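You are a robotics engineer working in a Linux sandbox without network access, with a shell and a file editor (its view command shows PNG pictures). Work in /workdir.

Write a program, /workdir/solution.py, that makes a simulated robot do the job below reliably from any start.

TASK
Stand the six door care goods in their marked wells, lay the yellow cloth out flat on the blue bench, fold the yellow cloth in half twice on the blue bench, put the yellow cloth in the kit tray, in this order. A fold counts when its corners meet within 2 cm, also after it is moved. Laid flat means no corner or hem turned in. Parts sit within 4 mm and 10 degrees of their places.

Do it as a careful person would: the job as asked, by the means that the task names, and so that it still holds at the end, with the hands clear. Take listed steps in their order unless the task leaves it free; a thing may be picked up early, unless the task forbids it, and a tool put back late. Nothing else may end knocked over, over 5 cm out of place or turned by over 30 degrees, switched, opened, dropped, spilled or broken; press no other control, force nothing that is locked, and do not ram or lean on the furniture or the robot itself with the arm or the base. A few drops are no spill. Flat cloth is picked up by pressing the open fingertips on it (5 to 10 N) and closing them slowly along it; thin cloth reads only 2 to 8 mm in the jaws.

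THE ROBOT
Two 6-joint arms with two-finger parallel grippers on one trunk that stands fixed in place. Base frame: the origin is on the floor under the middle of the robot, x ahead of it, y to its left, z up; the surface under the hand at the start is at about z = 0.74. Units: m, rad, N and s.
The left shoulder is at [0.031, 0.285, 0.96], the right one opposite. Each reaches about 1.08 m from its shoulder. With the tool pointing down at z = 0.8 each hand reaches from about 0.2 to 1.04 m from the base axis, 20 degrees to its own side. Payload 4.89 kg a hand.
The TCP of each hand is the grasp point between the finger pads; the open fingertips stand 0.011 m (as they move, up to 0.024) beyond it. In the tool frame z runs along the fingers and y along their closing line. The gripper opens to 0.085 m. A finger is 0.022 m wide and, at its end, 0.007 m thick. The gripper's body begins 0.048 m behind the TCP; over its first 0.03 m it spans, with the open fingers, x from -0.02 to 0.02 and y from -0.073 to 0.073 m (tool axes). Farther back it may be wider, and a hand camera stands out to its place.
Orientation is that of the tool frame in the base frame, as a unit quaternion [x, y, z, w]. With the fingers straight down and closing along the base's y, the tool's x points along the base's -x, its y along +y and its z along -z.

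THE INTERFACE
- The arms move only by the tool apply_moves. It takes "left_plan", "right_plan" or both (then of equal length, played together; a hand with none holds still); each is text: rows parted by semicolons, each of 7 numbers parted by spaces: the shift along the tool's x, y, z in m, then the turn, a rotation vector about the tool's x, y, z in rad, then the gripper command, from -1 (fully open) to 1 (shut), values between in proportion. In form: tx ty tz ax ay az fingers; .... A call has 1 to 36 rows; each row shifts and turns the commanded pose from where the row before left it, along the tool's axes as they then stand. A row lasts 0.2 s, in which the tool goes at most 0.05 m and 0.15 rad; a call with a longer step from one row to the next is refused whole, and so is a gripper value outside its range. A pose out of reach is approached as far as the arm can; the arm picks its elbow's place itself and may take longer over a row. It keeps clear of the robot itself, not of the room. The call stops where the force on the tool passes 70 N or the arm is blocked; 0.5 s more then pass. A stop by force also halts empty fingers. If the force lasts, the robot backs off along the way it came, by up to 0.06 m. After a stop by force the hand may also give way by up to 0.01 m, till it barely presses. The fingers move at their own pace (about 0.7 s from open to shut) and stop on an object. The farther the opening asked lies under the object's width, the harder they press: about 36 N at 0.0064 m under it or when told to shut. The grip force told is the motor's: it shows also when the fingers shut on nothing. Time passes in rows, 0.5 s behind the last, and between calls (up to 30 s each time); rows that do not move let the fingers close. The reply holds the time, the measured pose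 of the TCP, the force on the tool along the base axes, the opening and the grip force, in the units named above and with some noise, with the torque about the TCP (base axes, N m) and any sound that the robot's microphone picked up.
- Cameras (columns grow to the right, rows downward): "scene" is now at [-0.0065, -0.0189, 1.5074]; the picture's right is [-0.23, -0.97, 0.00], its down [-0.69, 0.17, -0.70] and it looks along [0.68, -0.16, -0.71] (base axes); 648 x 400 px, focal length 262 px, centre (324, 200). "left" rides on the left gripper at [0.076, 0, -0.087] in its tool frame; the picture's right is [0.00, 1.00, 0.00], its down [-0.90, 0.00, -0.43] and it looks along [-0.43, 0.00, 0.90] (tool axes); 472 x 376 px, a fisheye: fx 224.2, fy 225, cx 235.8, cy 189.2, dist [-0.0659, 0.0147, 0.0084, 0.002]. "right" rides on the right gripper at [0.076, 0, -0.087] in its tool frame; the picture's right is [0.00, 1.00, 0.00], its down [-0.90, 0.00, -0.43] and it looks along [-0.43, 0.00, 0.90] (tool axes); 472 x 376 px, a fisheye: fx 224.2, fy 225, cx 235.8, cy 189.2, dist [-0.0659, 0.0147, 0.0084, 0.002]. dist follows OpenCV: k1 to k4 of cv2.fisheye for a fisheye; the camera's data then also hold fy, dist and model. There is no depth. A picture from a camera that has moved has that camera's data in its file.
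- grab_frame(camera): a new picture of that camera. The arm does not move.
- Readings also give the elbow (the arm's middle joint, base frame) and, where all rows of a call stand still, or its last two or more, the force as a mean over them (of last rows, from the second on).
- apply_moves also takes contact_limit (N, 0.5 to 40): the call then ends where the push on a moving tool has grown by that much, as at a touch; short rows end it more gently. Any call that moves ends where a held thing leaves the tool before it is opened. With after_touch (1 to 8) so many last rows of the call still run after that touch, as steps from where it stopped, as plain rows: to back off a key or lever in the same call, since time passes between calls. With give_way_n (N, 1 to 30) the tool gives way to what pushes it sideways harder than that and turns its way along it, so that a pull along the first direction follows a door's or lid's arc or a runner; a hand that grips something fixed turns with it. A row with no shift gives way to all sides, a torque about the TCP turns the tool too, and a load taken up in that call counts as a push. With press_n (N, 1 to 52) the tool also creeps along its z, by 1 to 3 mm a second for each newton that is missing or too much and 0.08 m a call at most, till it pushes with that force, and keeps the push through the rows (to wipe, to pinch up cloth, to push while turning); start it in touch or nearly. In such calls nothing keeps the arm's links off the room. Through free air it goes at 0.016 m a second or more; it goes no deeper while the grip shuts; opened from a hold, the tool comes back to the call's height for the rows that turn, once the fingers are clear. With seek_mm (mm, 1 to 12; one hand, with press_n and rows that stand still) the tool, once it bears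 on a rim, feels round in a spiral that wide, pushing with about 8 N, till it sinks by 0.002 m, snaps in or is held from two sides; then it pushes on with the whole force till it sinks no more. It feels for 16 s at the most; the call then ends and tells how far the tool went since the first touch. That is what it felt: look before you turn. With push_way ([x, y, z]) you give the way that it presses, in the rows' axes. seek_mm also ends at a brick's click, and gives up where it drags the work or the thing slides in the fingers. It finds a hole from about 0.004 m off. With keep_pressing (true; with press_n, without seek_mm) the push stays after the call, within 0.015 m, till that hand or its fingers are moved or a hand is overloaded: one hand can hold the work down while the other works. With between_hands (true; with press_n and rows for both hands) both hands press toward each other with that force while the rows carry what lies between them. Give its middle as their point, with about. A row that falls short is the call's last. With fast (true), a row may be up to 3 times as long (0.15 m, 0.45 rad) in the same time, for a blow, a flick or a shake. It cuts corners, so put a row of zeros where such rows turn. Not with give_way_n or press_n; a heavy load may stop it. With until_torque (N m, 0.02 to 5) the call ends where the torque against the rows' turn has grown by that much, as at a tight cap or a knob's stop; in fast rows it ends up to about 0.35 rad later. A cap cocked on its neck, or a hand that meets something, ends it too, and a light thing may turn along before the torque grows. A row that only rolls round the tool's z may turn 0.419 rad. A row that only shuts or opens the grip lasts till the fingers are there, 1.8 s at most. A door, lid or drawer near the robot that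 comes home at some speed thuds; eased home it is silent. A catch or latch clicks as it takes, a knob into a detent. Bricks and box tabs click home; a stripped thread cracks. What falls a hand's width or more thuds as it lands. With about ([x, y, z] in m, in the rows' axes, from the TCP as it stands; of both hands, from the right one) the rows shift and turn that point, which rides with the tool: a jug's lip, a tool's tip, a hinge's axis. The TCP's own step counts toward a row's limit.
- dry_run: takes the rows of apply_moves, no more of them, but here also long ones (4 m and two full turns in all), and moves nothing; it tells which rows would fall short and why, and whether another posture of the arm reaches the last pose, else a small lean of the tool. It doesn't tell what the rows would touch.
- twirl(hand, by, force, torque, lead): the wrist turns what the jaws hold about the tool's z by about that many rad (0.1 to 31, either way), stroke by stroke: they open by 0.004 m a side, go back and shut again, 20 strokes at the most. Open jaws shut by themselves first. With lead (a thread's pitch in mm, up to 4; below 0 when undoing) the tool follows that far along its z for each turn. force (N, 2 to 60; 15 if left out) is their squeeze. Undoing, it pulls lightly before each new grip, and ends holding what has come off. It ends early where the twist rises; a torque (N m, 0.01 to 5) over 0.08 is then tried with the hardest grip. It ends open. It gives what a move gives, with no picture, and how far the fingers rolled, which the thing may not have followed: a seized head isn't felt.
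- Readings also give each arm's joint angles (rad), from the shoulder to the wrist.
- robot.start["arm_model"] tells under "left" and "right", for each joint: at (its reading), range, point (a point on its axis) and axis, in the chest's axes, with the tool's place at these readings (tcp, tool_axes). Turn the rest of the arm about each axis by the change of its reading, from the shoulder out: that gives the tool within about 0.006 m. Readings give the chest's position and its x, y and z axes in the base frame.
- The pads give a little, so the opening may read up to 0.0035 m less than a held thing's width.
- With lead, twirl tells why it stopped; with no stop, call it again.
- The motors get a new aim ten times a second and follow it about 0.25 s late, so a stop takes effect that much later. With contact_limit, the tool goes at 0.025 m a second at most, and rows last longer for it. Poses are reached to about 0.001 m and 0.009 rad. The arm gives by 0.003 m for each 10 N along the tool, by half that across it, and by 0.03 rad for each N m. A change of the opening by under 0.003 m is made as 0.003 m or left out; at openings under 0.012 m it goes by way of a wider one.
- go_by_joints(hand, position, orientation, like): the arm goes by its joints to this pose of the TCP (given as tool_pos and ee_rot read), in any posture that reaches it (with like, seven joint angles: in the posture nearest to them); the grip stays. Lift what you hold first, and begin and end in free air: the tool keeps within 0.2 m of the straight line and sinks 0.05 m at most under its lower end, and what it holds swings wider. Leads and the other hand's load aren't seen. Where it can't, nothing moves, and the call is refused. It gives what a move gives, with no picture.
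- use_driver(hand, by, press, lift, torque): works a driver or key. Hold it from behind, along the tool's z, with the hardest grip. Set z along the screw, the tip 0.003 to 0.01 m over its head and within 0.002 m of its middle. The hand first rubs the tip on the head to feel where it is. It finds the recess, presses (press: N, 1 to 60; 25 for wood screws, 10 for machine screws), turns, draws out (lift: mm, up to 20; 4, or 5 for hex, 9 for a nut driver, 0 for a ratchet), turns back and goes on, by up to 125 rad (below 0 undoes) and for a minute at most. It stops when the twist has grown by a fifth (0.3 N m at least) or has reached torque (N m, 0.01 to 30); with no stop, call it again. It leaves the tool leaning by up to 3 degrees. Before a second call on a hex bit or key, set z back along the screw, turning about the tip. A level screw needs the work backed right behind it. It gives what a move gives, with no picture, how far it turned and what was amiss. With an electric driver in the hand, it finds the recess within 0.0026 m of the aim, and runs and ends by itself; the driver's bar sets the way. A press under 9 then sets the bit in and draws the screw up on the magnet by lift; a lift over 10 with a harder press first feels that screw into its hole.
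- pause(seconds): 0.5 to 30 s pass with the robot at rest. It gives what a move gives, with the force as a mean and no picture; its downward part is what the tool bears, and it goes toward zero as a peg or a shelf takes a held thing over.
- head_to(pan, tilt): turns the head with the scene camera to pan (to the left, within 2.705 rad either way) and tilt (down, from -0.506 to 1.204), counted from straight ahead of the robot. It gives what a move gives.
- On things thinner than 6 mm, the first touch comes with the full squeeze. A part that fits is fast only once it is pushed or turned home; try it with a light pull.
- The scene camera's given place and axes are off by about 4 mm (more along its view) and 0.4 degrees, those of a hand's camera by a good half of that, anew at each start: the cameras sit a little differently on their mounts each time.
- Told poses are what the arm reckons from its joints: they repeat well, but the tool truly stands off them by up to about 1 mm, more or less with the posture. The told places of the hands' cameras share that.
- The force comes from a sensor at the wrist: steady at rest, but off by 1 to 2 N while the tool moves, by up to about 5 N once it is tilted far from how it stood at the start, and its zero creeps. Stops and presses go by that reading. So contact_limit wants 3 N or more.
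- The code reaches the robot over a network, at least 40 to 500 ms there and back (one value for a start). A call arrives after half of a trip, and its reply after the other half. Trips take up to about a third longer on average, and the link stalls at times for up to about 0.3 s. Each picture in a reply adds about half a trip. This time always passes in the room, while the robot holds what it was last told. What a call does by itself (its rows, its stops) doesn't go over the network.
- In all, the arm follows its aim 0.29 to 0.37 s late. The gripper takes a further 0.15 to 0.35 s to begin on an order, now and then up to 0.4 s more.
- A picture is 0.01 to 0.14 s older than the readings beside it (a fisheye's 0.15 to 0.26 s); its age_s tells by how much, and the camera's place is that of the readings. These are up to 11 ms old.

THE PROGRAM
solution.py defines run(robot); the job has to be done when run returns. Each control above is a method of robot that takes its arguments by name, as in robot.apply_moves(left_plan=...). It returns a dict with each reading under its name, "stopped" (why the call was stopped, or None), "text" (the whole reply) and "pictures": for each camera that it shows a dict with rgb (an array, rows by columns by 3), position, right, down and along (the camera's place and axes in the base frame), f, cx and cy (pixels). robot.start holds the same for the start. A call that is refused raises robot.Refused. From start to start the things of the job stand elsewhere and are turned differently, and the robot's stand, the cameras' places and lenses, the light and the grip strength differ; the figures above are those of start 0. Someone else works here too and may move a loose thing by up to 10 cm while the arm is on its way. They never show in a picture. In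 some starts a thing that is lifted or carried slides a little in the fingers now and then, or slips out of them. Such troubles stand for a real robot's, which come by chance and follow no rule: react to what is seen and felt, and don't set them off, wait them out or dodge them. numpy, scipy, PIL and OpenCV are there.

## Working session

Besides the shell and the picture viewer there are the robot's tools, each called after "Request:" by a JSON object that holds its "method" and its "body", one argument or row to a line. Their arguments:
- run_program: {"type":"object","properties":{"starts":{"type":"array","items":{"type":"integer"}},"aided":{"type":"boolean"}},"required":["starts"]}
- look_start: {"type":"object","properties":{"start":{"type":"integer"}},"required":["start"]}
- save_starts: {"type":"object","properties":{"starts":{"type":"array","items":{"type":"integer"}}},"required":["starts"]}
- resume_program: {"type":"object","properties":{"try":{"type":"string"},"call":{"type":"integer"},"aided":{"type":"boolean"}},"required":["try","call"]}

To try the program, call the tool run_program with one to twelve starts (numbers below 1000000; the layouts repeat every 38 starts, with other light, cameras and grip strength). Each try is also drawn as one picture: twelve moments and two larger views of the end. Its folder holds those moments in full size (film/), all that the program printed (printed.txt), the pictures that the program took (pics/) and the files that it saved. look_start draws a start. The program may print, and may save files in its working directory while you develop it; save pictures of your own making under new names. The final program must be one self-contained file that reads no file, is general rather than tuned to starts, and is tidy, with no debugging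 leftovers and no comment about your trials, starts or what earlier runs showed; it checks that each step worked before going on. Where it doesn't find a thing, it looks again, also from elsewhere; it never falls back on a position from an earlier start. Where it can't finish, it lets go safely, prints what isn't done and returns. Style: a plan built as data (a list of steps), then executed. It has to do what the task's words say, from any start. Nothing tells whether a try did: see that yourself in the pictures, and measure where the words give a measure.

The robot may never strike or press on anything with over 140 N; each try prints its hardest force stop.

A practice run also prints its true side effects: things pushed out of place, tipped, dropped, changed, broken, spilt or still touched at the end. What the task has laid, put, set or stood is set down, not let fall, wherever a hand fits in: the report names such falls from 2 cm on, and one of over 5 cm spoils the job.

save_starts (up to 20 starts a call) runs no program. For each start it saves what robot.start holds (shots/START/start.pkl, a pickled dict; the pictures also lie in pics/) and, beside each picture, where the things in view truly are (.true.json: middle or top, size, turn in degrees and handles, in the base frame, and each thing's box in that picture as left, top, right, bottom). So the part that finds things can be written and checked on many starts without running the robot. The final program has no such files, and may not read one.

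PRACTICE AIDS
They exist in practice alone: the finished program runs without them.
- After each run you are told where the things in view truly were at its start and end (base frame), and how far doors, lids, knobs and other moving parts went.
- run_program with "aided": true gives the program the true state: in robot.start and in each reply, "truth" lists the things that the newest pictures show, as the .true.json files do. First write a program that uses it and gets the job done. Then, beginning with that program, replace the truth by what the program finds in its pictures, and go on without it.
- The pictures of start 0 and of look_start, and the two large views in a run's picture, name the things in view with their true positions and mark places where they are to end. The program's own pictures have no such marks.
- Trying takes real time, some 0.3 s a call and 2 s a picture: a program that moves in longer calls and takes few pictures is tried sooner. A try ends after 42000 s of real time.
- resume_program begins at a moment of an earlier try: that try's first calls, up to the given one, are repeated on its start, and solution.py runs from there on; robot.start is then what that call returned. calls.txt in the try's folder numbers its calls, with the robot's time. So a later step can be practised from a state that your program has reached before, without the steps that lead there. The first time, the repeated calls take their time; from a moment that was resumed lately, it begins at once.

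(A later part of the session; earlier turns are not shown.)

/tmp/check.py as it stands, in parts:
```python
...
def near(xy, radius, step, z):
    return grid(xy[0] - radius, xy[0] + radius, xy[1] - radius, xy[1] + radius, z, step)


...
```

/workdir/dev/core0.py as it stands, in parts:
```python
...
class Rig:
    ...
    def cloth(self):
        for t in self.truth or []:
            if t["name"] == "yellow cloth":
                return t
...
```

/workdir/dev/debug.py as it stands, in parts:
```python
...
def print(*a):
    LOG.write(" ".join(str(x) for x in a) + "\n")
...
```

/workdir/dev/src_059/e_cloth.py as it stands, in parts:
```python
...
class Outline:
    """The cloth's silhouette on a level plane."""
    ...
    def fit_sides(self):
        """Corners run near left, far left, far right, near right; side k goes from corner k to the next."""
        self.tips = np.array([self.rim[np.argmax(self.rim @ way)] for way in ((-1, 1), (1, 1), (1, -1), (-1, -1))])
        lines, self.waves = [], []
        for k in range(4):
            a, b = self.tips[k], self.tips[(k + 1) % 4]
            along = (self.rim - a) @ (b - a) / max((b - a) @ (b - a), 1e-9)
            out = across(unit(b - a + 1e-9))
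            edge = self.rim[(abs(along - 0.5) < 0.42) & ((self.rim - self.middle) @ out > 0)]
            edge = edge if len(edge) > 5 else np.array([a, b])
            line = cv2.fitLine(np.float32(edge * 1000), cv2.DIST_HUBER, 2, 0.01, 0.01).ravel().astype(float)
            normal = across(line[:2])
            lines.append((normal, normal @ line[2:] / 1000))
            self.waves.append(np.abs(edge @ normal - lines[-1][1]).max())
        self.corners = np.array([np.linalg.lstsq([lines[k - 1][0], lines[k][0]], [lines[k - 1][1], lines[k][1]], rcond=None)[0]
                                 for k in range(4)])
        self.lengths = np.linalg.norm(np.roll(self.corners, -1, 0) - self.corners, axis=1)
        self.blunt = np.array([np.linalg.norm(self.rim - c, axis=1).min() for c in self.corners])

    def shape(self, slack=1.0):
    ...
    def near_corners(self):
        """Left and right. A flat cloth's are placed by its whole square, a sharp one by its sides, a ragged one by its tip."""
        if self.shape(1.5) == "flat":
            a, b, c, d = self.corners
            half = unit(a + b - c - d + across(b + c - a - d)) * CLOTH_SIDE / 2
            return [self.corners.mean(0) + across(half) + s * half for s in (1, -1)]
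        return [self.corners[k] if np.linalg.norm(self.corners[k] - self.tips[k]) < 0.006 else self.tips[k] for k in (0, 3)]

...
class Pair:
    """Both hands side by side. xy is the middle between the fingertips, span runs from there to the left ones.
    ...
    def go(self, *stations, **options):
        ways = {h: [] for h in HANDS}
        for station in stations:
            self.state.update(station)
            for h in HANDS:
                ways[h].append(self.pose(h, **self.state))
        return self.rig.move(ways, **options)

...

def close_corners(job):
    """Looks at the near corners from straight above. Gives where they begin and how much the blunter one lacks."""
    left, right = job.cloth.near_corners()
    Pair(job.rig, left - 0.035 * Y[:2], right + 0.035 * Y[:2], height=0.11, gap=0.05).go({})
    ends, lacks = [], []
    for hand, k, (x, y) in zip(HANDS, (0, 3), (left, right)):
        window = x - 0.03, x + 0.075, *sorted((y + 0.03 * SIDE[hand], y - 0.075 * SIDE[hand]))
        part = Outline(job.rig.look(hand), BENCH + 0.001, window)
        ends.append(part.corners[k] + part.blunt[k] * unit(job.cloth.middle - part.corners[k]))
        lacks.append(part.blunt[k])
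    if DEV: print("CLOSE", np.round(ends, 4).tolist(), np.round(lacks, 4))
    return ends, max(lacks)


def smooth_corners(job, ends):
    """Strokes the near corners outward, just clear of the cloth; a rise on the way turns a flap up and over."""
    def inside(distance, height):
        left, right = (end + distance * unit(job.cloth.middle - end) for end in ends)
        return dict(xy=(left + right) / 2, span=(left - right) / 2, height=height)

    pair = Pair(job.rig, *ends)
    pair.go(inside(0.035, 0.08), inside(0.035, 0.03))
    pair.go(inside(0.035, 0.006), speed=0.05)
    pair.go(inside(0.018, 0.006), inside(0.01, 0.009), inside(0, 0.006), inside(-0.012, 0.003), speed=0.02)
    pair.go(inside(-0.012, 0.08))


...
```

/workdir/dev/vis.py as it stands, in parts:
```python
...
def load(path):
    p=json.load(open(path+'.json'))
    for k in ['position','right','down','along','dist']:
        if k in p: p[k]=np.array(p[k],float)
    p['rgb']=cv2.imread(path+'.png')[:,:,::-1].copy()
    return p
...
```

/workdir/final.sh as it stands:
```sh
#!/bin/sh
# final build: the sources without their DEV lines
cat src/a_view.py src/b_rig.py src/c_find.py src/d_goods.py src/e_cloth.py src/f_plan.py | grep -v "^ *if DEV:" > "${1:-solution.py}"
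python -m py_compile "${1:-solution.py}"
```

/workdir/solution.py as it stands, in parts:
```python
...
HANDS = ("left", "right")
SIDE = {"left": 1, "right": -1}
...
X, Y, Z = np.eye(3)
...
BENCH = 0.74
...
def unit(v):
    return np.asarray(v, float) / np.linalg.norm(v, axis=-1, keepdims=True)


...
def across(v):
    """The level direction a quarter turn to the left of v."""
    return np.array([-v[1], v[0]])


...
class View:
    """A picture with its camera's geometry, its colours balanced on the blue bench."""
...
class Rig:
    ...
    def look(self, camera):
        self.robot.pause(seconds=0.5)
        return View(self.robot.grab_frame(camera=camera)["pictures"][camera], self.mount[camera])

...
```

View /workdir/pics/m.png

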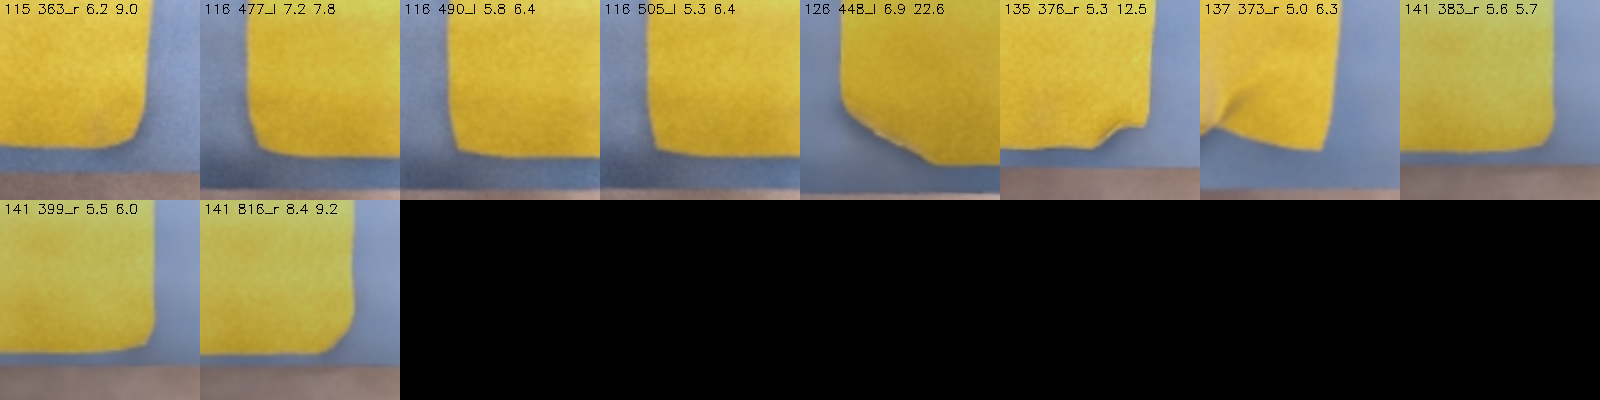

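```bash
cd /workdir; python - <<'EOF'
p='src/e_cloth.py'; s=open(p).read()
s=s.replace('''        self.blunt = np.array([np.linalg.norm(self.rim - c, axis=1).min() for c in self.corners])
''','''        self.blunt = np.array([self.lack_at(c) for c in self.corners])

    def lack_at(self, corner):
        return np.linalg.norm(self.rim - corner, axis=1).min()

    def square_corner(self, guess, sides):
        """Where the corner near this guess would be if its two sides, which run these ways, went on straight to it."""
        rim = (self.rim - guess) @ sides.T
        return guess + np.array([np.percentile(rim[abs(rim[:, 1 - k] - 0.049) < 0.019, k], 25) for k in (0, 1)]) @ sides
''')
old=s[s.index('def close_corners'):s.index('def smooth_corners')]
new='''def close_corners(job):
    """Looks at the near corners from straight above. Gives where they begin and how much the blunter one lacks.
    A large curl bends the sides too, so it is measured against a square corner."""
    left, right = job.cloth.near_corners()
    Pair(job.rig, left - 0.035 * Y[:2], right + 0.035 * Y[:2], height=0.11, gap=0.05).go({})
    line, ends, lacks = unit(left - right), [], []
    for hand, k, (x, y) in zip(HANDS, (0, 3), (left, right)):
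        window = x - 0.03, x + 0.075, *sorted((y + 0.03 * SIDE[hand], y - 0.075 * SIDE[hand]))
        part = Outline(job.rig.look(hand), BENCH + 0.001, window)
        square = part.square_corner((x, y), -np.array([across(line), SIDE[hand] * line]))
        corner = square if part.lack_at(square) > 0.0085 else part.corners[k]
        lacks.append(part.lack_at(corner))
        ends.append(corner + lacks[-1] * unit(job.cloth.middle - corner))
    if DEV: print("CLOSE", np.round(ends, 4).tolist(), np.round(lacks, 4))
    return ends, max(lacks)


'''
s=s.replace(old,new); open(p,'w').write(s)
EOF
./final.sh /tmp/new.py; diff /tmp/new.py solution.py
cat > dev/curls6.py <<'EOF'
# the built close_corners, fed with the saved pictures
import sys,pickle,json,types,numpy as np,cv2
sys.path.insert(0,'/tmp'); import new as N
sys.path.insert(0,'/workdir'); import solution as S
def view(M,f):
    p=json.load(open(f)); p['rgb']=cv2.imread(f[:-4]+'png')[...,::-1]; return M.View(p)
n=0
for name,fs,acc in pickle.load(open('/workdir/dev/curls.pkl','rb')):
    vs=[view(N,f) for f in fs]; out=[]
    for M in (S,N):
        rig=types.SimpleNamespace(move=lambda *a,**k:True,look=lambda h:vs[1+(h=='right')])
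        job=types.SimpleNamespace(rig=rig,cloth=M.Outline(vs[0],.741,least=.08))
        out.append(M.close_corners(job))
    n+=1
    if abs(out[0][1]-out[1][1])>1e-6: print(name,acc,'old %.1f new %.1f'%(out[0][1]*1e3,out[1][1]*1e3),np.round(out[0][0],3).tolist(),np.round(out[1][0],3).tolist())
print(n,'looks')
EOF
python -W error dev/curls6.py
```

```text
896,904c896
<         self.blunt = np.array([self.lack_at(c) for c in self.corners])
< 
<     def lack_at(self, corner):
<         return np.linalg.norm(self.rim - corner, axis=1).min()
< 
<     def square_corner(self, guess, sides):
<         """Where the corner near this guess would be if its two sides, which run these ways, went on straight to it."""
<         rim = (self.rim - guess) @ sides.T
<         return guess + np.array([np.percentile(rim[abs(rim[:, 1 - k] - 0.049) < 0.019, k], 25) for k in (0, 1)]) @ sides
---
>         self.blunt = np.array([np.linalg.norm(self.rim - c, axis=1).min() for c in self.corners])
1228,1229c1220
<     """Looks at the near corners from straight above. Gives where they begin and how much the blunter one lacks.
<     A large curl bends the sides too, so it is measured against a square corner."""
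---
>     """Looks at the near corners from straight above. Gives where they begin and how much the blunter one lacks."""
1232c1223
<     line, ends, lacks = unit(left - right), [], []
---
>     ends, lacks = [], []
1236,1239c1227,1228
<         square = part.square_corner((x, y), -np.array([across(line), SIDE[hand] * line]))
<         corner = square if part.lack_at(square) > 0.0085 else part.corners[k]
<         lacks.append(part.lack_at(corner))
<         ends.append(corner + lacks[-1] * unit(job.cloth.middle - corner))
---
>         ends.append(part.corners[k] + part.blunt[k] * unit(job.cloth.middle - part.corners[k]))
>         lacks.append(part.blunt[k])
044_start115 False old 6.2 new 9.0 [[0.616, 0.058], [0.607, -0.217]] [[0.616, 0.058], [0.607, -0.217]]
044_start120 True old 1.6 new 8.6 [[0.606, 0.057], [0.61, -0.229]] [[0.606, 0.057], [0.604, -0.225]]
045_start126 False old 6.9 new 22.6 [[0.629, 0.057], [0.605, -0.233]] [[0.62, 0.046], [0.605, -0.233]]
045_start126 True old 5.0 new 22.7 [[0.629, 0.057], [0.605, -0.233]] [[0.62, 0.046], [0.605, -0.233]]
045_start135 False old 5.3 new 12.5 [[0.609, 0.063], [0.61, -0.22]] [[0.609, 0.063], [0.608, -0.216]]
049_start141 False old 8.4 new 9.2 [[0.599, 0.059], [0.604, -0.226]] [[0.599, 0.059], [0.604, -0.226]]
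059_start182 True old 2.2 new 11.0 [[0.602, 0.053], [0.604, -0.226]] [[0.602, 0.053], [0.609, -0.23]]
101 looksException ignored in: <_io.FileIO name='/workdir/dev/curls.pkl' mode='rb' closefd=True>
Traceback (most recent call last):
  File "/workdir/dev/curls6.py", line 8, in <module>
    for name,fs,acc in pickle.load(open('/workdir/dev/curls.pkl','rb')):
ResourceWarning: unclosed file <_io.BufferedReader name='/workdir/dev/curls.pkl'>
Exception ignored in: <_io.FileIO name='/workdir/runs/044_start112/pics/375_right.json' mode='rb' closefd=True>
Traceback (most recent call last):
  File "/workdir/dev/curls6.py", line 6, in view
    p=json.load(open(f)); p['rgb']=cv2.imread(f[:-4]+'png')[...,::-1]; return M.View(p)
ResourceWarning: unclosed file <_io.TextIOWrapper name='/workdir/runs/044_start112/pics/375_right.json' mode='r' encoding='UTF-8'>
Exception ignored in: <_io.FileIO name='/workdir/runs/044_start112/pics/378_left.json' mode='rb' closefd=True>
Traceback (most recent call last):
  File "/workdir/dev/curls6.py", line 6, in view
    p=json.load(open(f)); p['rgb']=cv2.imread(f[:-4]+'png')[...,::-1]; return M.View(p)
ResourceWarning: unclosed file <_io.TextIOWrapper name='/workdir/runs/044_start112/pics/378_left.json' mode='r' encoding='UTF-8'>
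Exception ignored in: <_io.FileIO name='/workdir/runs/044_start112/pics/380_right.json' mode='rb' closefd=True>
Traceback (most recent call last):
  File "/workdir/dev/curls6.py", line 6, in view
    p=json.load(open(f)); p['rgb']=cv2.imread(f[:-4]+'png')[...,::-1]; return M.View(p)
ResourceWarning: unclosed file <_io.TextIOWrapper name='/workdir/runs/044_start112/pics/380_right.json' mode='r' encoding='UTF-8'>
Exception ignored in: <_io.FileIO name='/workdir/runs/044_start113/pics/383_right.json' mode='rb' closefd=True>
Traceback (most recent call last):
  File "/workdir/dev/curls6.py", line 6, in view
    p=json.load(open(f)); p['rgb']=cv2.imread(f[:-4]+'png')[...,::-1]; return M.View(p)
ResourceWarning: unclosed file <_io.TextIOWrapper name='/workdir/runs/044_start113/pics/383_right.json' mode='r' encoding='UTF-8'>
Exception ignored in: <_io.FileIO name='/workdir/runs/044_start113/pics/386_left.json' mode='rb' closefd=True>
Traceback (most recent call last):
  File "/workdir/dev/curls6.py", line 6, in view
    p=json.load(open(f)); p['rgb']=cv2.imread(f[:-4]+'png')[...,::-1]; return M.View(p)
ResourceWarning: unclosed file <_io.TextIOWrapper name='/workdir/runs/044_start113/pics/386_left.json' mode='r' encoding='UTF-8'>
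Exception ignored in: <_io.FileIO name='/workdir/runs/044_start113/pics/388_right.json' mode='rb' closefd=True>
Traceback (most recent call last):
  File "/workdir/dev/curls6.py", line 6, in view
    p=json.load(open(f)); p['rgb']=cv2.imread(f[:-4]+'png')[...,::-1]; return M.View(p)
ResourceWarning: unclosed file <_io.TextIOWrapper name='/workdir/runs/044_start113/pics/388_right.json' mode='r' encoding='UTF-8'>
Exception ignored in: <_io.FileIO name='/workdir/runs/044_start114/pics/348_right.json' mode='rb' closefd=True>
Traceback (most recent call last):
  File "/workdir/dev/curls6.py", line 6, in view
    p=json.load(open(f)); p['rgb']=cv2.imread(f[:-4]+'png')[...,::-1]; return M.View(p)
ResourceWarning: unclosed file <_io.TextIOWrapper name='/workdir/runs/044_start114/pics/348_right.json' mode='r' encoding='UTF-8'>
Exception ignored in: <_io.FileIO name='/workdir/runs/044_start114/pics/351_left.json' mode='rb' closefd=True>
Traceback (most recent call last):
  File "/workdir/dev/curls6.py", line 6, in view
    p=json.load(open(f)); p['rgb']=cv2.imread(f[:-4]+'png')[...,::-1]; return M.View(p)
ResourceWarning: unclosed file <_io.TextIOWrapper name='/workdir/runs/044_start114/pics/351_left.json' mode='r' encoding='UTF-8'>
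Exception ignored in: <_io.FileIO name='/workdir/runs/044_start114/pics/353_right.json' mode='rb' closefd=True>
Traceback (most recent call last):
  File "/workdir/dev/curls6.py", line 6, in view
    p=json.load(open(f)); p['rgb']=cv2.imread(f[:-4]+'png')[...,::-1]; return M.View(p)
ResourceWarning: unclosed file <_io.TextIOWrapper name='/workdir/runs/044_start114/pics/353_right.json' mode='r' encoding='UTF-8'>
Exception ignored in: <_io.FileIO name='/workdir/runs/044_start115/pics/358_right.json' mode='rb' closefd=True>
Traceback (most recent call last):
  File "/workdir/dev/curls6.py", line 6, in view
    p=json.load(open(f)); p['rgb']=cv2.imread(f[:-4]+'png')[...,::-1]; return M.View(p)
ResourceWarning: unclosed file <_io.TextIOWrapper name='/workdir/runs/044_start115/pics/358_right.json' mode='r' encoding='UTF-8'>
Exception ignored in: <_io.FileIO name='/workdir/runs/044_start115/pics/361_left.json' mode='rb' closefd=True>
Traceback (most recent call last):
  File "/workdir/dev/curls6.py", line 6, in view
    p=json.load(open(f)); p['rgb']=cv2.imread(f[:-4]+'png')[...,::-1]; return M.View(p)
ResourceWarning: unclosed file <_io.TextIOWrapper name='/workdir/runs/044_start115/pics/361_left.json' mode='r' encoding='UTF-8'>
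Exception ignored in: <_io.FileIO name='/workdir/runs/044_start115/pics/363_right.json' mode='rb' closefd=True>
Traceback (most recent call last):
  File "/workdir/dev/curls6.py", line 6, in view
    p=json.load(open(f)); p['rgb']=cv2.imread(f[:-4]+'png')[...,::-1]; return M.View(p)
ResourceWarning: unclosed file <_io.TextIOWrapper name='/workdir/runs/044_start115/pics/363_right.json' mode='r' encoding='UTF-8'>
Exception ignored in: <_io.FileIO name='/workdir/runs/044_start115/pics/384_right.json' mode='rb' closefd=True>
Traceback (most recent call last):
  File "/workdir/dev/curls6.py", line 6, in view
    p=json.load(open(f)); p['rgb']=cv2.imread(f[:-4]+'png')[...,::-1]; return M.View(p)
ResourceWarning: unclosed file <_io.TextIOWrapper name='/workdir/runs/044_start115/pics/384_right.json' mode='r' encoding='UTF-8'>
Exception ignored in: <_io.FileIO name='/workdir/runs/044_start115/pics/387_left.json' mode='rb' closefd=True>
Traceback (most recent call last):
  File "/workdir/dev/curls6.py", line 6, in view
    p=json.load(open(f)); p['rgb']=cv2.imread(f[:-4]+'png')[...,::-1]; return M.View(p)
ResourceWarning: unclosed file <_io.TextIOWrapper name='/workdir/runs/044_start115/pics/387_left.json' mode='r' encoding='UTF-8'>
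Exception ignored in: <_io.FileIO name='/workdir/runs/044_start115/pics/389_right.json' mode='rb' closefd=True>
Traceback (most recent call last):
  File "/workdir/dev/curls6.py", line 6, in view
    p=json.load(open(f)); p['rgb']=cv2.imread(f[:-4]+'png')[...,::-1]; return M.View(p)
ResourceWarning: unclosed file <_io.TextIOWrapper name='/workdir/runs/044_start115/pics/389_right.json' mode='r' encoding='UTF-8'>
Exception ignored in: <_io.FileIO name='/workdir/runs/044_start116/pics/474_right.json' mode='rb' closefd=True>
Traceback (most recent call last):
  File "/workdir/dev/curls6.py", line 6, in view
    p=json.load(open(f)); p['rgb']=cv2.imread(f[:-4]+'png')[...,::-1]; return M.View(p)
ResourceWarning: unclosed file <_io.TextIOWrapper name='/workdir/runs/044_start116/pics/474_right.json' mode='r' encoding='UTF-8'>
Exception ignored in: <_io.FileIO name='/workdir/runs/044_start116/pics/477_left.json' mode='rb' closefd=True>
Traceback (most recent call last):
  File "/workdir/dev/curls6.py", line 6, in view
    p=json.load(open(f)); p['rgb']=cv2.imread(f[:-4]+'png')[...,::-1]; return M.View(p)
ResourceWarning: unclosed file <_io.TextIOWrapper name='/workdir/runs/044_start116/pics/477_left.json' mode='r' encoding='UTF-8'>
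Exception ignored in: <_io.FileIO name='/workdir/runs/044_start116/pics/479_right.json' mode='rb' closefd=True>
Traceback (most recent call last):
  File "/workdir/dev/curls6.py", line 6, in view
    p=json.load(open(f)); p['rgb']=cv2.imread(f[:-4]+'png')[...,::-1]; return M.View(p)
ResourceWarning: unclosed file <_io.TextIOWrapper name='/workdir/runs/044_start116/pics/479_right.json' mode='r' encoding='UTF-8'>
Exception ignored in: <_io.FileIO name='/workdir/runs/044_start116/pics/487_right.json' mode='rb' closefd=True>
Traceback (most recent call last):
  File "/workdir/dev/curls6.py", line 6, in view
    p=json.load(open(f)); p['rgb']=cv2.imread(f[:-4]+'png')[...,::-1]; return M.View(p)
ResourceWarning: unclosed file <_io.TextIOWrapper name='/workdir/runs/044_start116/pics/487_right.json' mode='r' encoding='UTF-8'>
Exception ignored in: <_io.FileIO name='/workdir/runs/044_start116/pics/490_left.json' mode='rb' closefd=True>
Traceback (most recent call last):
  File "/workdir/dev/curls6.py", line 6, in view
    p=json.load(open(f)); p['rgb']=cv2.imread(f[:-4]+'png')[...,::-1]; return M.View(p)
ResourceWarning: unclosed file <_io.TextIOWrapper name='/workdir/runs/044_start116/pics/490_left.json' mode='r' encoding='UTF-8'>
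Exception ignored in: <_io.FileIO name='/workdir/runs/044_start116/pics/492_right.json' mode='rb' closefd=True>
Traceback (most recent call last):
  File "/workdir/dev/curls6.py", line 6, in view
    p=json.load(open(f)); p['rgb']=cv2.imread(f[:-4]+'png')[...,::-1]; return M.View(p)
ResourceWarning: unclosed file <_io.TextIOWrapper name='/workdir/runs/044_start116/pics/492_right.json' mode='r' encoding='UTF-8'>
Exception ignored in: <_io.FileIO name='/workdir/runs/044_start116/pics/502_right.json' mode='rb' closefd=True>
Traceback (most recent call last):
  File "/workdir/dev/curls6.py", line 6, in view
    p=json.load(open(f)); p['rgb']=cv2.imread(f[:-4]+'png')[...,::-1]; return M.View(p)
ResourceWarning: unclosed file <_io.TextIOWrapper name='/workdir/runs/044_start116/pics/502_right.json' mode='r' encoding='UTF-8'>
Exception ignored in: <_io.FileIO name='/workdir/runs/044_start116/pics/505_left.json' mode='rb' closefd=True>
Traceback (most recent call last):
  File "/workdir/dev/curls6.py", line 6, in view
    p=json.load(open(f)); p['rgb']=cv2.imread(f[:-4]+'png')[...,::-1]; return M.View(p)
ResourceWarning: unclosed file <_io.TextIOWrapper name='/workdir/runs/044_start116/pics/505_left.json' mode='r' encoding='UTF-8'>
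Exception ignored in: <_io.FileIO name='/workdir/runs/044_start116/pics/507_right.json' mode='rb' closefd=True>
Traceback (most recent call last):
  File "/workdir/dev/curls6.py", line 6, in view
    p=json.load(open(f)); p['rgb']=cv2.imread(f[:-4]+'png')[...,::-1]; return M.View(p)
ResourceWarning: unclosed file <_io.TextIOWrapper name='/workdir/runs/044_start116/pics/507_right.json' mode='r' encoding='UTF-8'>
Exception ignored in: <_io.FileIO name='/workdir/runs/044_start116/pics/528_right.json' mode='rb' closefd=True>
Traceback (most recent call last):
  File "/workdir/dev/curls6.py", line 6, in view
    p=json.load(open(f)); p['rgb']=cv2.imread(f[:-4]+'png')[...,::-1]; return M.View(p)
ResourceWarning: unclosed file <_io.TextIOWrapper name='/workdir/runs/044_start116/pics/528_right.json' mode='r' encoding='UTF-8'>
Exception ignored in: <_io.FileIO name='/workdir/runs/044_start116/pics/531_left.json' mode='rb' closefd=True>
Traceback (most recent call last):
  File "/workdir/dev/curls6.py", line 6, in view
    p=json.load(open(f)); p['rgb']=cv2.imread(f[:-4]+'png')[...,::-1]; return M.View(p)
ResourceWarning: unclosed file <_io.TextIOWrapper name='/workdir/runs/044_start116/pics/531_left.json' mode='r' encoding='UTF-8'>
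Exception ignored in: <_io.FileIO name='/workdir/runs/044_start116/pics/533_right.json' mode='rb' closefd=True>
Traceback (most recent call last):
  File "/workdir/dev/curls6.py", line 6, in view
    p=json.load(open(f)); p['rgb']=cv2.imread(f[:-4]+'png')[...,::-1]; return M.View(p)
ResourceWarning: unclosed file <_io.TextIOWrapper name='/workdir/runs/044_start116/pics/533_right.json' mode='r' encoding='UTF-8'>
Exception ignored in: <_io.FileIO name='/workdir/runs/044_start117/pics/403_right.json' mode='rb' closefd=True>
Traceback (most recent call last):
  File "/workdir/dev/curls6.py", line 6, in view
    p=json.load(open(f)); p['rgb']=cv2.imread(f[:-4]+'png')[...,::-1]; return M.View(p)
ResourceWarning: unclosed file <_io.TextIOWrapper name='/workdir/runs/044_start117/pics/403_right.json' mode='r' encoding='UTF-8'>
Exception ignored in: <_io.FileIO name='/workdir/runs/044_start117/pics/406_left.json' mode='rb' closefd=True>
Traceback (most recent call last):
  File "/workdir/dev/curls6.py", line 6, in view
    p=json.load(open(f)); p['rgb']=cv2.imread(f[:-4]+'png')[...,::-1]; return M.View(p)
ResourceWarning: unclosed file <_io.TextIOWrapper name='/workdir/runs/044_start117/pics/406_left.json' mode='r' encoding='UTF-8'>
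Exception ignored in: <_io.FileIO name='/workdir/runs/044_start117/pics/408_right.json' mode='rb' closefd=True>
Traceback (most recent call last):
  File "/workdir/dev/curls6.py", line 6, in view
    p=json.load(open(f)); p['rgb']=cv2.imread(f[:-4]+'png')[...,::-1]; return M.View(p)
ResourceWarning: unclosed file <_io.TextIOWrapper name='/workdir/runs/044_start117/pics/408_right.json' mode='r' encoding='UTF-8'>
Exception ignored in: <_io.FileIO name='/workdir/runs/044_start118/pics/404_right.json' mode='rb' closefd=True>
Traceback (most recent call last):
  File "/workdir/dev/curls6.py", line 6, in view
    p=json.load(open(f)); p['rgb']=cv2.imread(f[:-4]+'png')[...,::-1]; return M.View(p)
ResourceWarning: unclosed file <_io.TextIOWrapper name='/workdir/runs/044_start118/pics/404_right.json' mode='r' encoding='UTF-8'>
Exception ignored in: <_io.FileIO name='/workdir/runs/044_start118/pics/407_left.json' mode='rb' closefd=True>
Traceback (most recent call last):
  File "/workdir/dev/curls6.py", line 6, in view
    p=json.load(open(f)); p['rgb']=cv2.imread(f[:-4]+'png')[...,::-1]; return M.View(p)
ResourceWarning: unclosed file <_io.TextIOWrapper name='/workdir/runs/044_start118/pics/407_left.json' mode='r' encoding='UTF-8'>
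Exception ignored in: <_io.FileIO name='/workdir/runs/044_start118/pics/409_right.json' mode='rb' closefd=True>
Traceback (most recent call last):
  File "/workdir/dev/curls6.py", line 6, in view
    p=json.load(open(f)); p['rgb']=cv2.imread(f[:-4]+'png')[...,::-1]; return M.View(p)
ResourceWarning: unclosed file <_io.TextIOWrapper name='/workdir/runs/044_start118/pics/409_right.json' mode='r' encoding='UTF-8'>
< truncated lines 171-1355 >
...er name='/workdir/runs/059_start181/pics/417_right.json' mode='r' encoding='UTF-8'>
Exception ignored in: <_io.FileIO name='/workdir/runs/059_start182/pics/422_right.json' mode='rb' closefd=True>
Traceback (most recent call last):
  File "/workdir/dev/curls6.py", line 6, in view
    p=json.load(open(f)); p['rgb']=cv2.imread(f[:-4]+'png')[...,::-1]; return M.View(p)
ResourceWarning: unclosed file <_io.TextIOWrapper name='/workdir/runs/059_start182/pics/422_right.json' mode='r' encoding='UTF-8'>
Exception ignored in: <_io.FileIO name='/workdir/runs/059_start182/pics/425_left.json' mode='rb' closefd=True>
Traceback (most recent call last):
  File "/workdir/dev/curls6.py", line 6, in view
    p=json.load(open(f)); p['rgb']=cv2.imread(f[:-4]+'png')[...,::-1]; return M.View(p)
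ResourceWarning: unclosed file <_io.TextIOWrapper name='/workdir/runs/059_start182/pics/425_left.json' mode='r' encoding='UTF-8'>
Exception ignored in: <_io.FileIO name='/workdir/runs/059_start182/pics/427_right.json' mode='rb' closefd=True>
Traceback (most recent call last):
  File "/workdir/dev/curls6.py", line 6, in view
    p=json.load(open(f)); p['rgb']=cv2.imread(f[:-4]+'png')[...,::-1]; return M.View(p)
ResourceWarning: unclosed file <_io.TextIOWrapper name='/workdir/runs/059_start182/pics/427_right.json' mode='r' encoding='UTF-8'>
Exception ignored in: <_io.FileIO name='/workdir/runs/059_start183/pics/400_right.json' mode='rb' closefd=True>
Traceback (most recent call last):
  File "/workdir/dev/curls6.py", line 6, in view
    p=json.load(open(f)); p['rgb']=cv2.imread(f[:-4]+'png')[...,::-1]; return M.View(p)
ResourceWarning: unclosed file <_io.TextIOWrapper name='/workdir/runs/059_start183/pics/400_right.json' mode='r' encoding='UTF-8'>
Exception ignored in: <_io.FileIO name='/workdir/runs/059_start183/pics/403_left.json' mode='rb' closefd=True>
Traceback (most recent call last):
  File "/workdir/dev/curls6.py", line 6, in view
    p=json.load(open(f)); p['rgb']=cv2.imread(f[:-4]+'png')[...,::-1]; return M.View(p)
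ResourceWarning: unclosed file <_io.TextIOWrapper name='/workdir/runs/059_start183/pics/403_left.json' mode='r' encoding='UTF-8'>
Exception ignored in: <_io.FileIO name='/workdir/runs/059_start183/pics/405_right.json' mode='rb' closefd=True>
Traceback (most recent call last):
  File "/workdir/dev/curls6.py", line 6, in view
    p=json.load(open(f)); p['rgb']=cv2.imread(f[:-4]+'png')[...,::-1]; return M.View(p)
ResourceWarning: unclosed file <_io.TextIOWrapper name='/workdir/runs/059_start183/pics/405_right.json' mode='r' encoding='UTF-8'>
Exception ignored in: <_io.FileIO name='/workdir/runs/059_start184/pics/459_right.json' mode='rb' closefd=True>
Traceback (most recent call last):
  File "/workdir/dev/curls6.py", line 6, in view
    p=json.load(open(f)); p['rgb']=cv2.imread(f[:-4]+'png')[...,::-1]; return M.View(p)
ResourceWarning: unclosed file <_io.TextIOWrapper name='/workdir/runs/059_start184/pics/459_right.json' mode='r' encoding='UTF-8'>
Exception ignored in: <_io.FileIO name='/workdir/runs/059_start184/pics/462_left.json' mode='rb' closefd=True>
Traceback (most recent call last):
  File "/workdir/dev/curls6.py", line 6, in view
    p=json.load(open(f)); p['rgb']=cv2.imread(f[:-4]+'png')[...,::-1]; return M.View(p)
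ResourceWarning: unclosed file <_io.TextIOWrapper name='/workdir/runs/059_start184/pics/462_left.json' mode='r' encoding='UTF-8'>
Exception ignored in: <_io.FileIO name='/workdir/runs/059_start184/pics/464_right.json' mode='rb' closefd=True>
Traceback (most recent call last):
  File "/workdir/dev/curls6.py", line 6, in view
    p=json.load(open(f)); p['rgb']=cv2.imread(f[:-4]+'png')[...,::-1]; return M.View(p)
ResourceWarning: unclosed file <_io.TextIOWrapper name='/workdir/runs/059_start184/pics/464_right.json' mode='r' encoding='UTF-8'>
Exception ignored in: <_io.FileIO name='/workdir/runs/059_start185/pics/460_right.json' mode='rb' closefd=True>
Traceback (most recent call last):
  File "/workdir/dev/curls6.py", line 6, in view
    p=json.load(open(f)); p['rgb']=cv2.imread(f[:-4]+'png')[...,::-1]; return M.View(p)
ResourceWarning: unclosed file <_io.TextIOWrapper name='/workdir/runs/059_start185/pics/460_right.json' mode='r' encoding='UTF-8'>
Exception ignored in: <_io.FileIO name='/workdir/runs/059_start185/pics/464_left.json' mode='rb' closefd=True>
Traceback (most recent call last):
  File "/workdir/dev/curls6.py", line 6, in view
    p=json.load(open(f)); p['rgb']=cv2.imread(f[:-4]+'png')[...,::-1]; return M.View(p)
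ResourceWarning: unclosed file <_io.TextIOWrapper name='/workdir/runs/059_start185/pics/464_left.json' mode='r' encoding='UTF-8'>
Exception ignored in: <_io.FileIO name='/workdir/runs/059_start185/pics/466_right.json' mode='rb' closefd=True>
Traceback (most recent call last):
  File "/workdir/dev/curls6.py", line 6, in view
    p=json.load(open(f)); p['rgb']=cv2.imread(f[:-4]+'png')[...,::-1]; return M.View(p)
ResourceWarning: unclosed file <_io.TextIOWrapper name='/workdir/runs/059_start185/pics/466_right.json' mode='r' encoding='UTF-8'>
Exception ignored in: <_io.FileIO name='/workdir/runs/059_start186/pics/376_right.json' mode='rb' closefd=True>
Traceback (most recent call last):
  File "/workdir/dev/curls6.py", line 6, in view
    p=json.load(open(f)); p['rgb']=cv2.imread(f[:-4]+'png')[...,::-1]; return M.View(p)
ResourceWarning: unclosed file <_io.TextIOWrapper name='/workdir/runs/059_start186/pics/376_right.json' mode='r' encoding='UTF-8'>
Exception ignored in: <_io.FileIO name='/workdir/runs/059_start186/pics/380_left.json' mode='rb' closefd=True>
Traceback (most recent call last):
  File "/workdir/dev/curls6.py", line 6, in view
    p=json.load(open(f)); p['rgb']=cv2.imread(f[:-4]+'png')[...,::-1]; return M.View(p)
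ResourceWarning: unclosed file <_io.TextIOWrapper name='/workdir/runs/059_start186/pics/380_left.json' mode='r' encoding='UTF-8'>
Exception ignored in: <_io.FileIO name='/workdir/runs/059_start186/pics/382_right.json' mode='rb' closefd=True>
Traceback (most recent call last):
  File "/workdir/dev/curls6.py", line 6, in view
    p=json.load(open(f)); p['rgb']=cv2.imread(f[:-4]+'png')[...,::-1]; return M.View(p)
ResourceWarning: unclosed file <_io.TextIOWrapper name='/workdir/runs/059_start186/pics/382_right.json' mode='r' encoding='UTF-8'>
Exception ignored in: <_io.FileIO name='/workdir/runs/059_start187/pics/362_right.json' mode='rb' closefd=True>
Traceback (most recent call last):
  File "/workdir/dev/curls6.py", line 6, in view
    p=json.load(open(f)); p['rgb']=cv2.imread(f[:-4]+'png')[...,::-1]; return M.View(p)
ResourceWarning: unclosed file <_io.TextIOWrapper name='/workdir/runs/059_start187/pics/362_right.json' mode='r' encoding='UTF-8'>
Exception ignored in: <_io.FileIO name='/workdir/runs/059_start187/pics/365_left.json' mode='rb' closefd=True>
Traceback (most recent call last):
  File "/workdir/dev/curls6.py", line 6, in view
    p=json.load(open(f)); p['rgb']=cv2.imread(f[:-4]+'png')[...,::-1]; return M.View(p)
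ResourceWarning: unclosed file <_io.TextIOWrapper name='/workdir/runs/059_start187/pics/365_left.json' mode='r' encoding='UTF-8'>
Exception ignored in: <_io.FileIO name='/workdir/runs/059_start187/pics/367_right.json' mode='rb' closefd=True>
Traceback (most recent call last):
  File "/workdir/dev/curls6.py", line 6, in view
    p=json.load(open(f)); p['rgb']=cv2.imread(f[:-4]+'png')[...,::-1]; return M.View(p)
ResourceWarning: unclosed file <_io.TextIOWrapper name='/workdir/runs/059_start187/pics/367_right.json' mode='r' encoding='UTF-8'>
Exception ignored in: <_io.FileIO name='/workdir/runs/059_start188/pics/388_right.json' mode='rb' closefd=True>
Traceback (most recent call last):
  File "/workdir/dev/curls6.py", line 6, in view
    p=json.load(open(f)); p['rgb']=cv2.imread(f[:-4]+'png')[...,::-1]; return M.View(p)
ResourceWarning: unclosed file <_io.TextIOWrapper name='/workdir/runs/059_start188/pics/388_right.json' mode='r' encoding='UTF-8'>
Exception ignored in: <_io.FileIO name='/workdir/runs/059_start188/pics/392_left.json' mode='rb' closefd=True>
Traceback (most recent call last):
  File "/workdir/dev/curls6.py", line 6, in view
    p=json.load(open(f)); p['rgb']=cv2.imread(f[:-4]+'png')[...,::-1]; return M.View(p)
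ResourceWarning: unclosed file <_io.TextIOWrapper name='/workdir/runs/059_start188/pics/392_left.json' mode='r' encoding='UTF-8'>
Exception ignored in: <_io.FileIO name='/workdir/runs/059_start188/pics/394_right.json' mode='rb' closefd=True>
Traceback (most recent call last):
  File "/workdir/dev/curls6.py", line 6, in view
    p=json.load(open(f)); p['rgb']=cv2.imread(f[:-4]+'png')[...,::-1]; return M.View(p)
ResourceWarning: unclosed file <_io.TextIOWrapper name='/workdir/runs/059_start188/pics/394_right.json' mode='r' encoding='UTF-8'>
Exception ignored in: <_io.FileIO name='/workdir/runs/059_start189/pics/376_right.json' mode='rb' closefd=True>
Traceback (most recent call last):
  File "/workdir/dev/curls6.py", line 6, in view
    p=json.load(open(f)); p['rgb']=cv2.imread(f[:-4]+'png')[...,::-1]; return M.View(p)
ResourceWarning: unclosed file <_io.TextIOWrapper name='/workdir/runs/059_start189/pics/376_right.json' mode='r' encoding='UTF-8'>
Exception ignored in: <_io.FileIO name='/workdir/runs/059_start189/pics/379_left.json' mode='rb' closefd=True>
Traceback (most recent call last):
  File "/workdir/dev/curls6.py", line 6, in view
    p=json.load(open(f)); p['rgb']=cv2.imread(f[:-4]+'png')[...,::-1]; return M.View(p)
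ResourceWarning: unclosed file <_io.TextIOWrapper name='/workdir/runs/059_start189/pics/379_left.json' mode='r' encoding='UTF-8'>
Exception ignored in: <_io.FileIO name='/workdir/runs/059_start189/pics/381_right.json' mode='rb' closefd=True>
Traceback (most recent call last):
  File "/workdir/dev/curls6.py", line 6, in view
    p=json.load(open(f)); p['rgb']=cv2.imread(f[:-4]+'png')[...,::-1]; return M.View(p)
ResourceWarning: unclosed file <_io.TextIOWrapper name='/workdir/runs/059_start189/pics/381_right.json' mode='r' encoding='UTF-8'>
Exception ignored in: <_io.FileIO name='/workdir/runs/059_start190/pics/401_right.json' mode='rb' closefd=True>
Traceback (most recent call last):
  File "/workdir/dev/curls6.py", line 6, in view
    p=json.load(open(f)); p['rgb']=cv2.imread(f[:-4]+'png')[...,::-1]; return M.View(p)
ResourceWarning: unclosed file <_io.TextIOWrapper name='/workdir/runs/059_start190/pics/401_right.json' mode='r' encoding='UTF-8'>
Exception ignored in: <_io.FileIO name='/workdir/runs/059_start190/pics/404_left.json' mode='rb' closefd=True>
Traceback (most recent call last):
  File "/workdir/dev/curls6.py", line 6, in view
    p=json.load(open(f)); p['rgb']=cv2.imread(f[:-4]+'png')[...,::-1]; return M.View(p)
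ResourceWarning: unclosed file <_io.TextIOWrapper name='/workdir/runs/059_start190/pics/404_left.json' mode='r' encoding='UTF-8'>
Exception ignored in: <_io.FileIO name='/workdir/runs/059_start190/pics/406_right.json' mode='rb' closefd=True>
Traceback (most recent call last):
  File "/workdir/dev/curls6.py", line 6, in view
    p=json.load(open(f)); p['rgb']=cv2.imread(f[:-4]+'png')[...,::-1]; return M.View(p)
ResourceWarning: unclosed file <_io.TextIOWrapper name='/workdir/runs/059_start190/pics/406_right.json' mode='r' encoding='UTF-8'>
Exception ignored in: <_io.FileIO name='/workdir/runs/059_start191/pics/385_right.json' mode='rb' closefd=True>
Traceback (most recent call last):
  File "/workdir/dev/curls6.py", line 6, in view
    p=json.load(open(f)); p['rgb']=cv2.imread(f[:-4]+'png')[...,::-1]; return M.View(p)
ResourceWarning: unclosed file <_io.TextIOWrapper name='/workdir/runs/059_start191/pics/385_right.json' mode='r' encoding='UTF-8'>
Exception ignored in: <_io.FileIO name='/workdir/runs/059_start191/pics/388_left.json' mode='rb' closefd=True>
Traceback (most recent call last):
  File "/workdir/dev/curls6.py", line 6, in view
    p=json.load(open(f)); p['rgb']=cv2.imread(f[:-4]+'png')[...,::-1]; return M.View(p)
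ResourceWarning: unclosed file <_io.TextIOWrapper name='/workdir/runs/059_start191/pics/388_left.json' mode='r' encoding='UTF-8'>
Exception ignored in: <_io.FileIO name='/workdir/runs/059_start191/pics/390_right.json' mode='rb' closefd=True>
Traceback (most recent call last):
  File "/workdir/dev/curls6.py", line 6, in view
    p=json.load(open(f)); p['rgb']=cv2.imread(f[:-4]+'png')[...,::-1]; return M.View(p)
ResourceWarning: unclosed file <_io.TextIOWrapper name='/workdir/runs/059_start191/pics/390_right.json' mode='r' encoding='UTF-8'>
Exception ignored in: <_io.FileIO name='/workdir/runs/059_start192/pics/398_right.json' mode='rb' closefd=True>
Traceback (most recent call last):
  File "/workdir/dev/curls6.py", line 6, in view
    p=json.load(open(f)); p['rgb']=cv2.imread(f[:-4]+'png')[...,::-1]; return M.View(p)
ResourceWarning: unclosed file <_io.TextIOWrapper name='/workdir/runs/059_start192/pics/398_right.json' mode='r' encoding='UTF-8'>
Exception ignored in: <_io.FileIO name='/workdir/runs/059_start192/pics/401_left.json' mode='rb' closefd=True>
Traceback (most recent call last):
  File "/workdir/dev/curls6.py", line 6, in view
    p=json.load(open(f)); p['rgb']=cv2.imread(f[:-4]+'png')[...,::-1]; return M.View(p)
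ResourceWarning: unclosed file <_io.TextIOWrapper name='/workdir/runs/059_start192/pics/401_left.json' mode='r' encoding='UTF-8'>
Exception ignored in: <_io.FileIO name='/workdir/runs/059_start192/pics/403_right.json' mode='rb' closefd=True>
Traceback (most recent call last):
  File "/workdir/dev/curls6.py", line 6, in view
    p=json.load(open(f)); p['rgb']=cv2.imread(f[:-4]+'png')[...,::-1]; return M.View(p)
ResourceWarning: unclosed file <_io.TextIOWrapper name='/workdir/runs/059_start192/pics/403_right.json' mode='r' encoding='UTF-8'>
```

```bash
cd /workdir; cat > dev/farc.py <<'EOF'
# true corners at the accepted flat state in the aided runs
import sys,glob,pickle,numpy as np
rows=[]
for r in ('032','033','051','052','056','058'):
    for d in sorted(glob.glob(f'/workdir/runs/{r}_start*')):
        fs=sorted(glob.glob(d+'/*.pkl')); cl=[i for i,f in enumerate(fs) if 'close' in f.split('/')[-1] and (i+1==len(fs) or not any(t in fs[i+1].split('/')[-1] for t in('close','smoothed')))]
        if not cl: continue
        p=pickle.load(open(fs[cl[-1]],'rb')); c=[t for t in p['truth'] or [] if t['name']=='yellow cloth']
        if not c: continue
        k=np.array(c[0]['own_corners']); k=k[np.argsort(k[:,0])]; near=k[:2][np.argsort(-k[:2,1])]; far=k[2:][np.argsort(-k[2:,1])]
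        rows.append([*(near[:,2]-.74),*(far[:,2]-.74),np.linalg.norm((near[0]-near[1])[:2]),np.linalg.norm((far[0]-far[1])[:2]),np.linalg.norm((near[0]-far[1])[:2]),np.linalg.norm((near[1]-far[0])[:2])])
rows=np.array(rows)*1000; print(len(rows),'cols: z nearL nearR farL farR, near width, far width, diagonals')
for q in (0,5,50,95,100): print(q,np.percentile(rows,q,axis=0).round(1))
EOF
python dev/farc.py; ls runs/052_start* | head -30
```

```text
66 cols: z nearL nearR farL farR, near width, far width, diagonals
0 [  1.    1.    1.    1.  274.1 283.5 399.6 405.2]
5 [  1.    1.    1.    1.  283.  287.2 408.  406.7]
50 [  1.    1.    1.    1.  292.  294.  416.1 413. ]
95 [  7.5   7.8  13.    6.  296.  295.3 421.4 418.7]
100 [ 12.   12.   17.   18.  298.  297.  422.2 421.4]
runs/052_start764:
calls.txt
d001_wells_right.pkl
d002_wells_right.pkl
d003_wells_right.pkl
d004_wells_right.pkl
d005_wells_right.pkl
d006_room_right.pkl
d007_room_right.pkl
d008_spread_right.pkl
d009_g_right.pkl
d010_r_right.pkl
d011_gdrag_right.pkl
d012_gbit_right.pkl
d013_r_right.pkl
d014_gdrag_right.pkl
d015_gbit_right.pkl
d016_r_right.pkl
d017_close_left.pkl
d018_close_right.pkl
d019_gdrag_right.pkl
d020_gup_left.pkl
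d021_gup_right.pkl
d022_gbit_right.pkl
d023_gf1_left.pkl
d024_gf1_right.pkl
d025_fold_right.pkl
d026_gdrag_right.pkl
d027_gup_left.pkl
d028_gup_right.pkl
```

```bash
cd /workdir; ./final.sh && cp -r src dev/src_060 && grep -c DEV solution.py; ls runs | grep -E "start(19[3-9]|20[0-4])$"
```

```text
0
```

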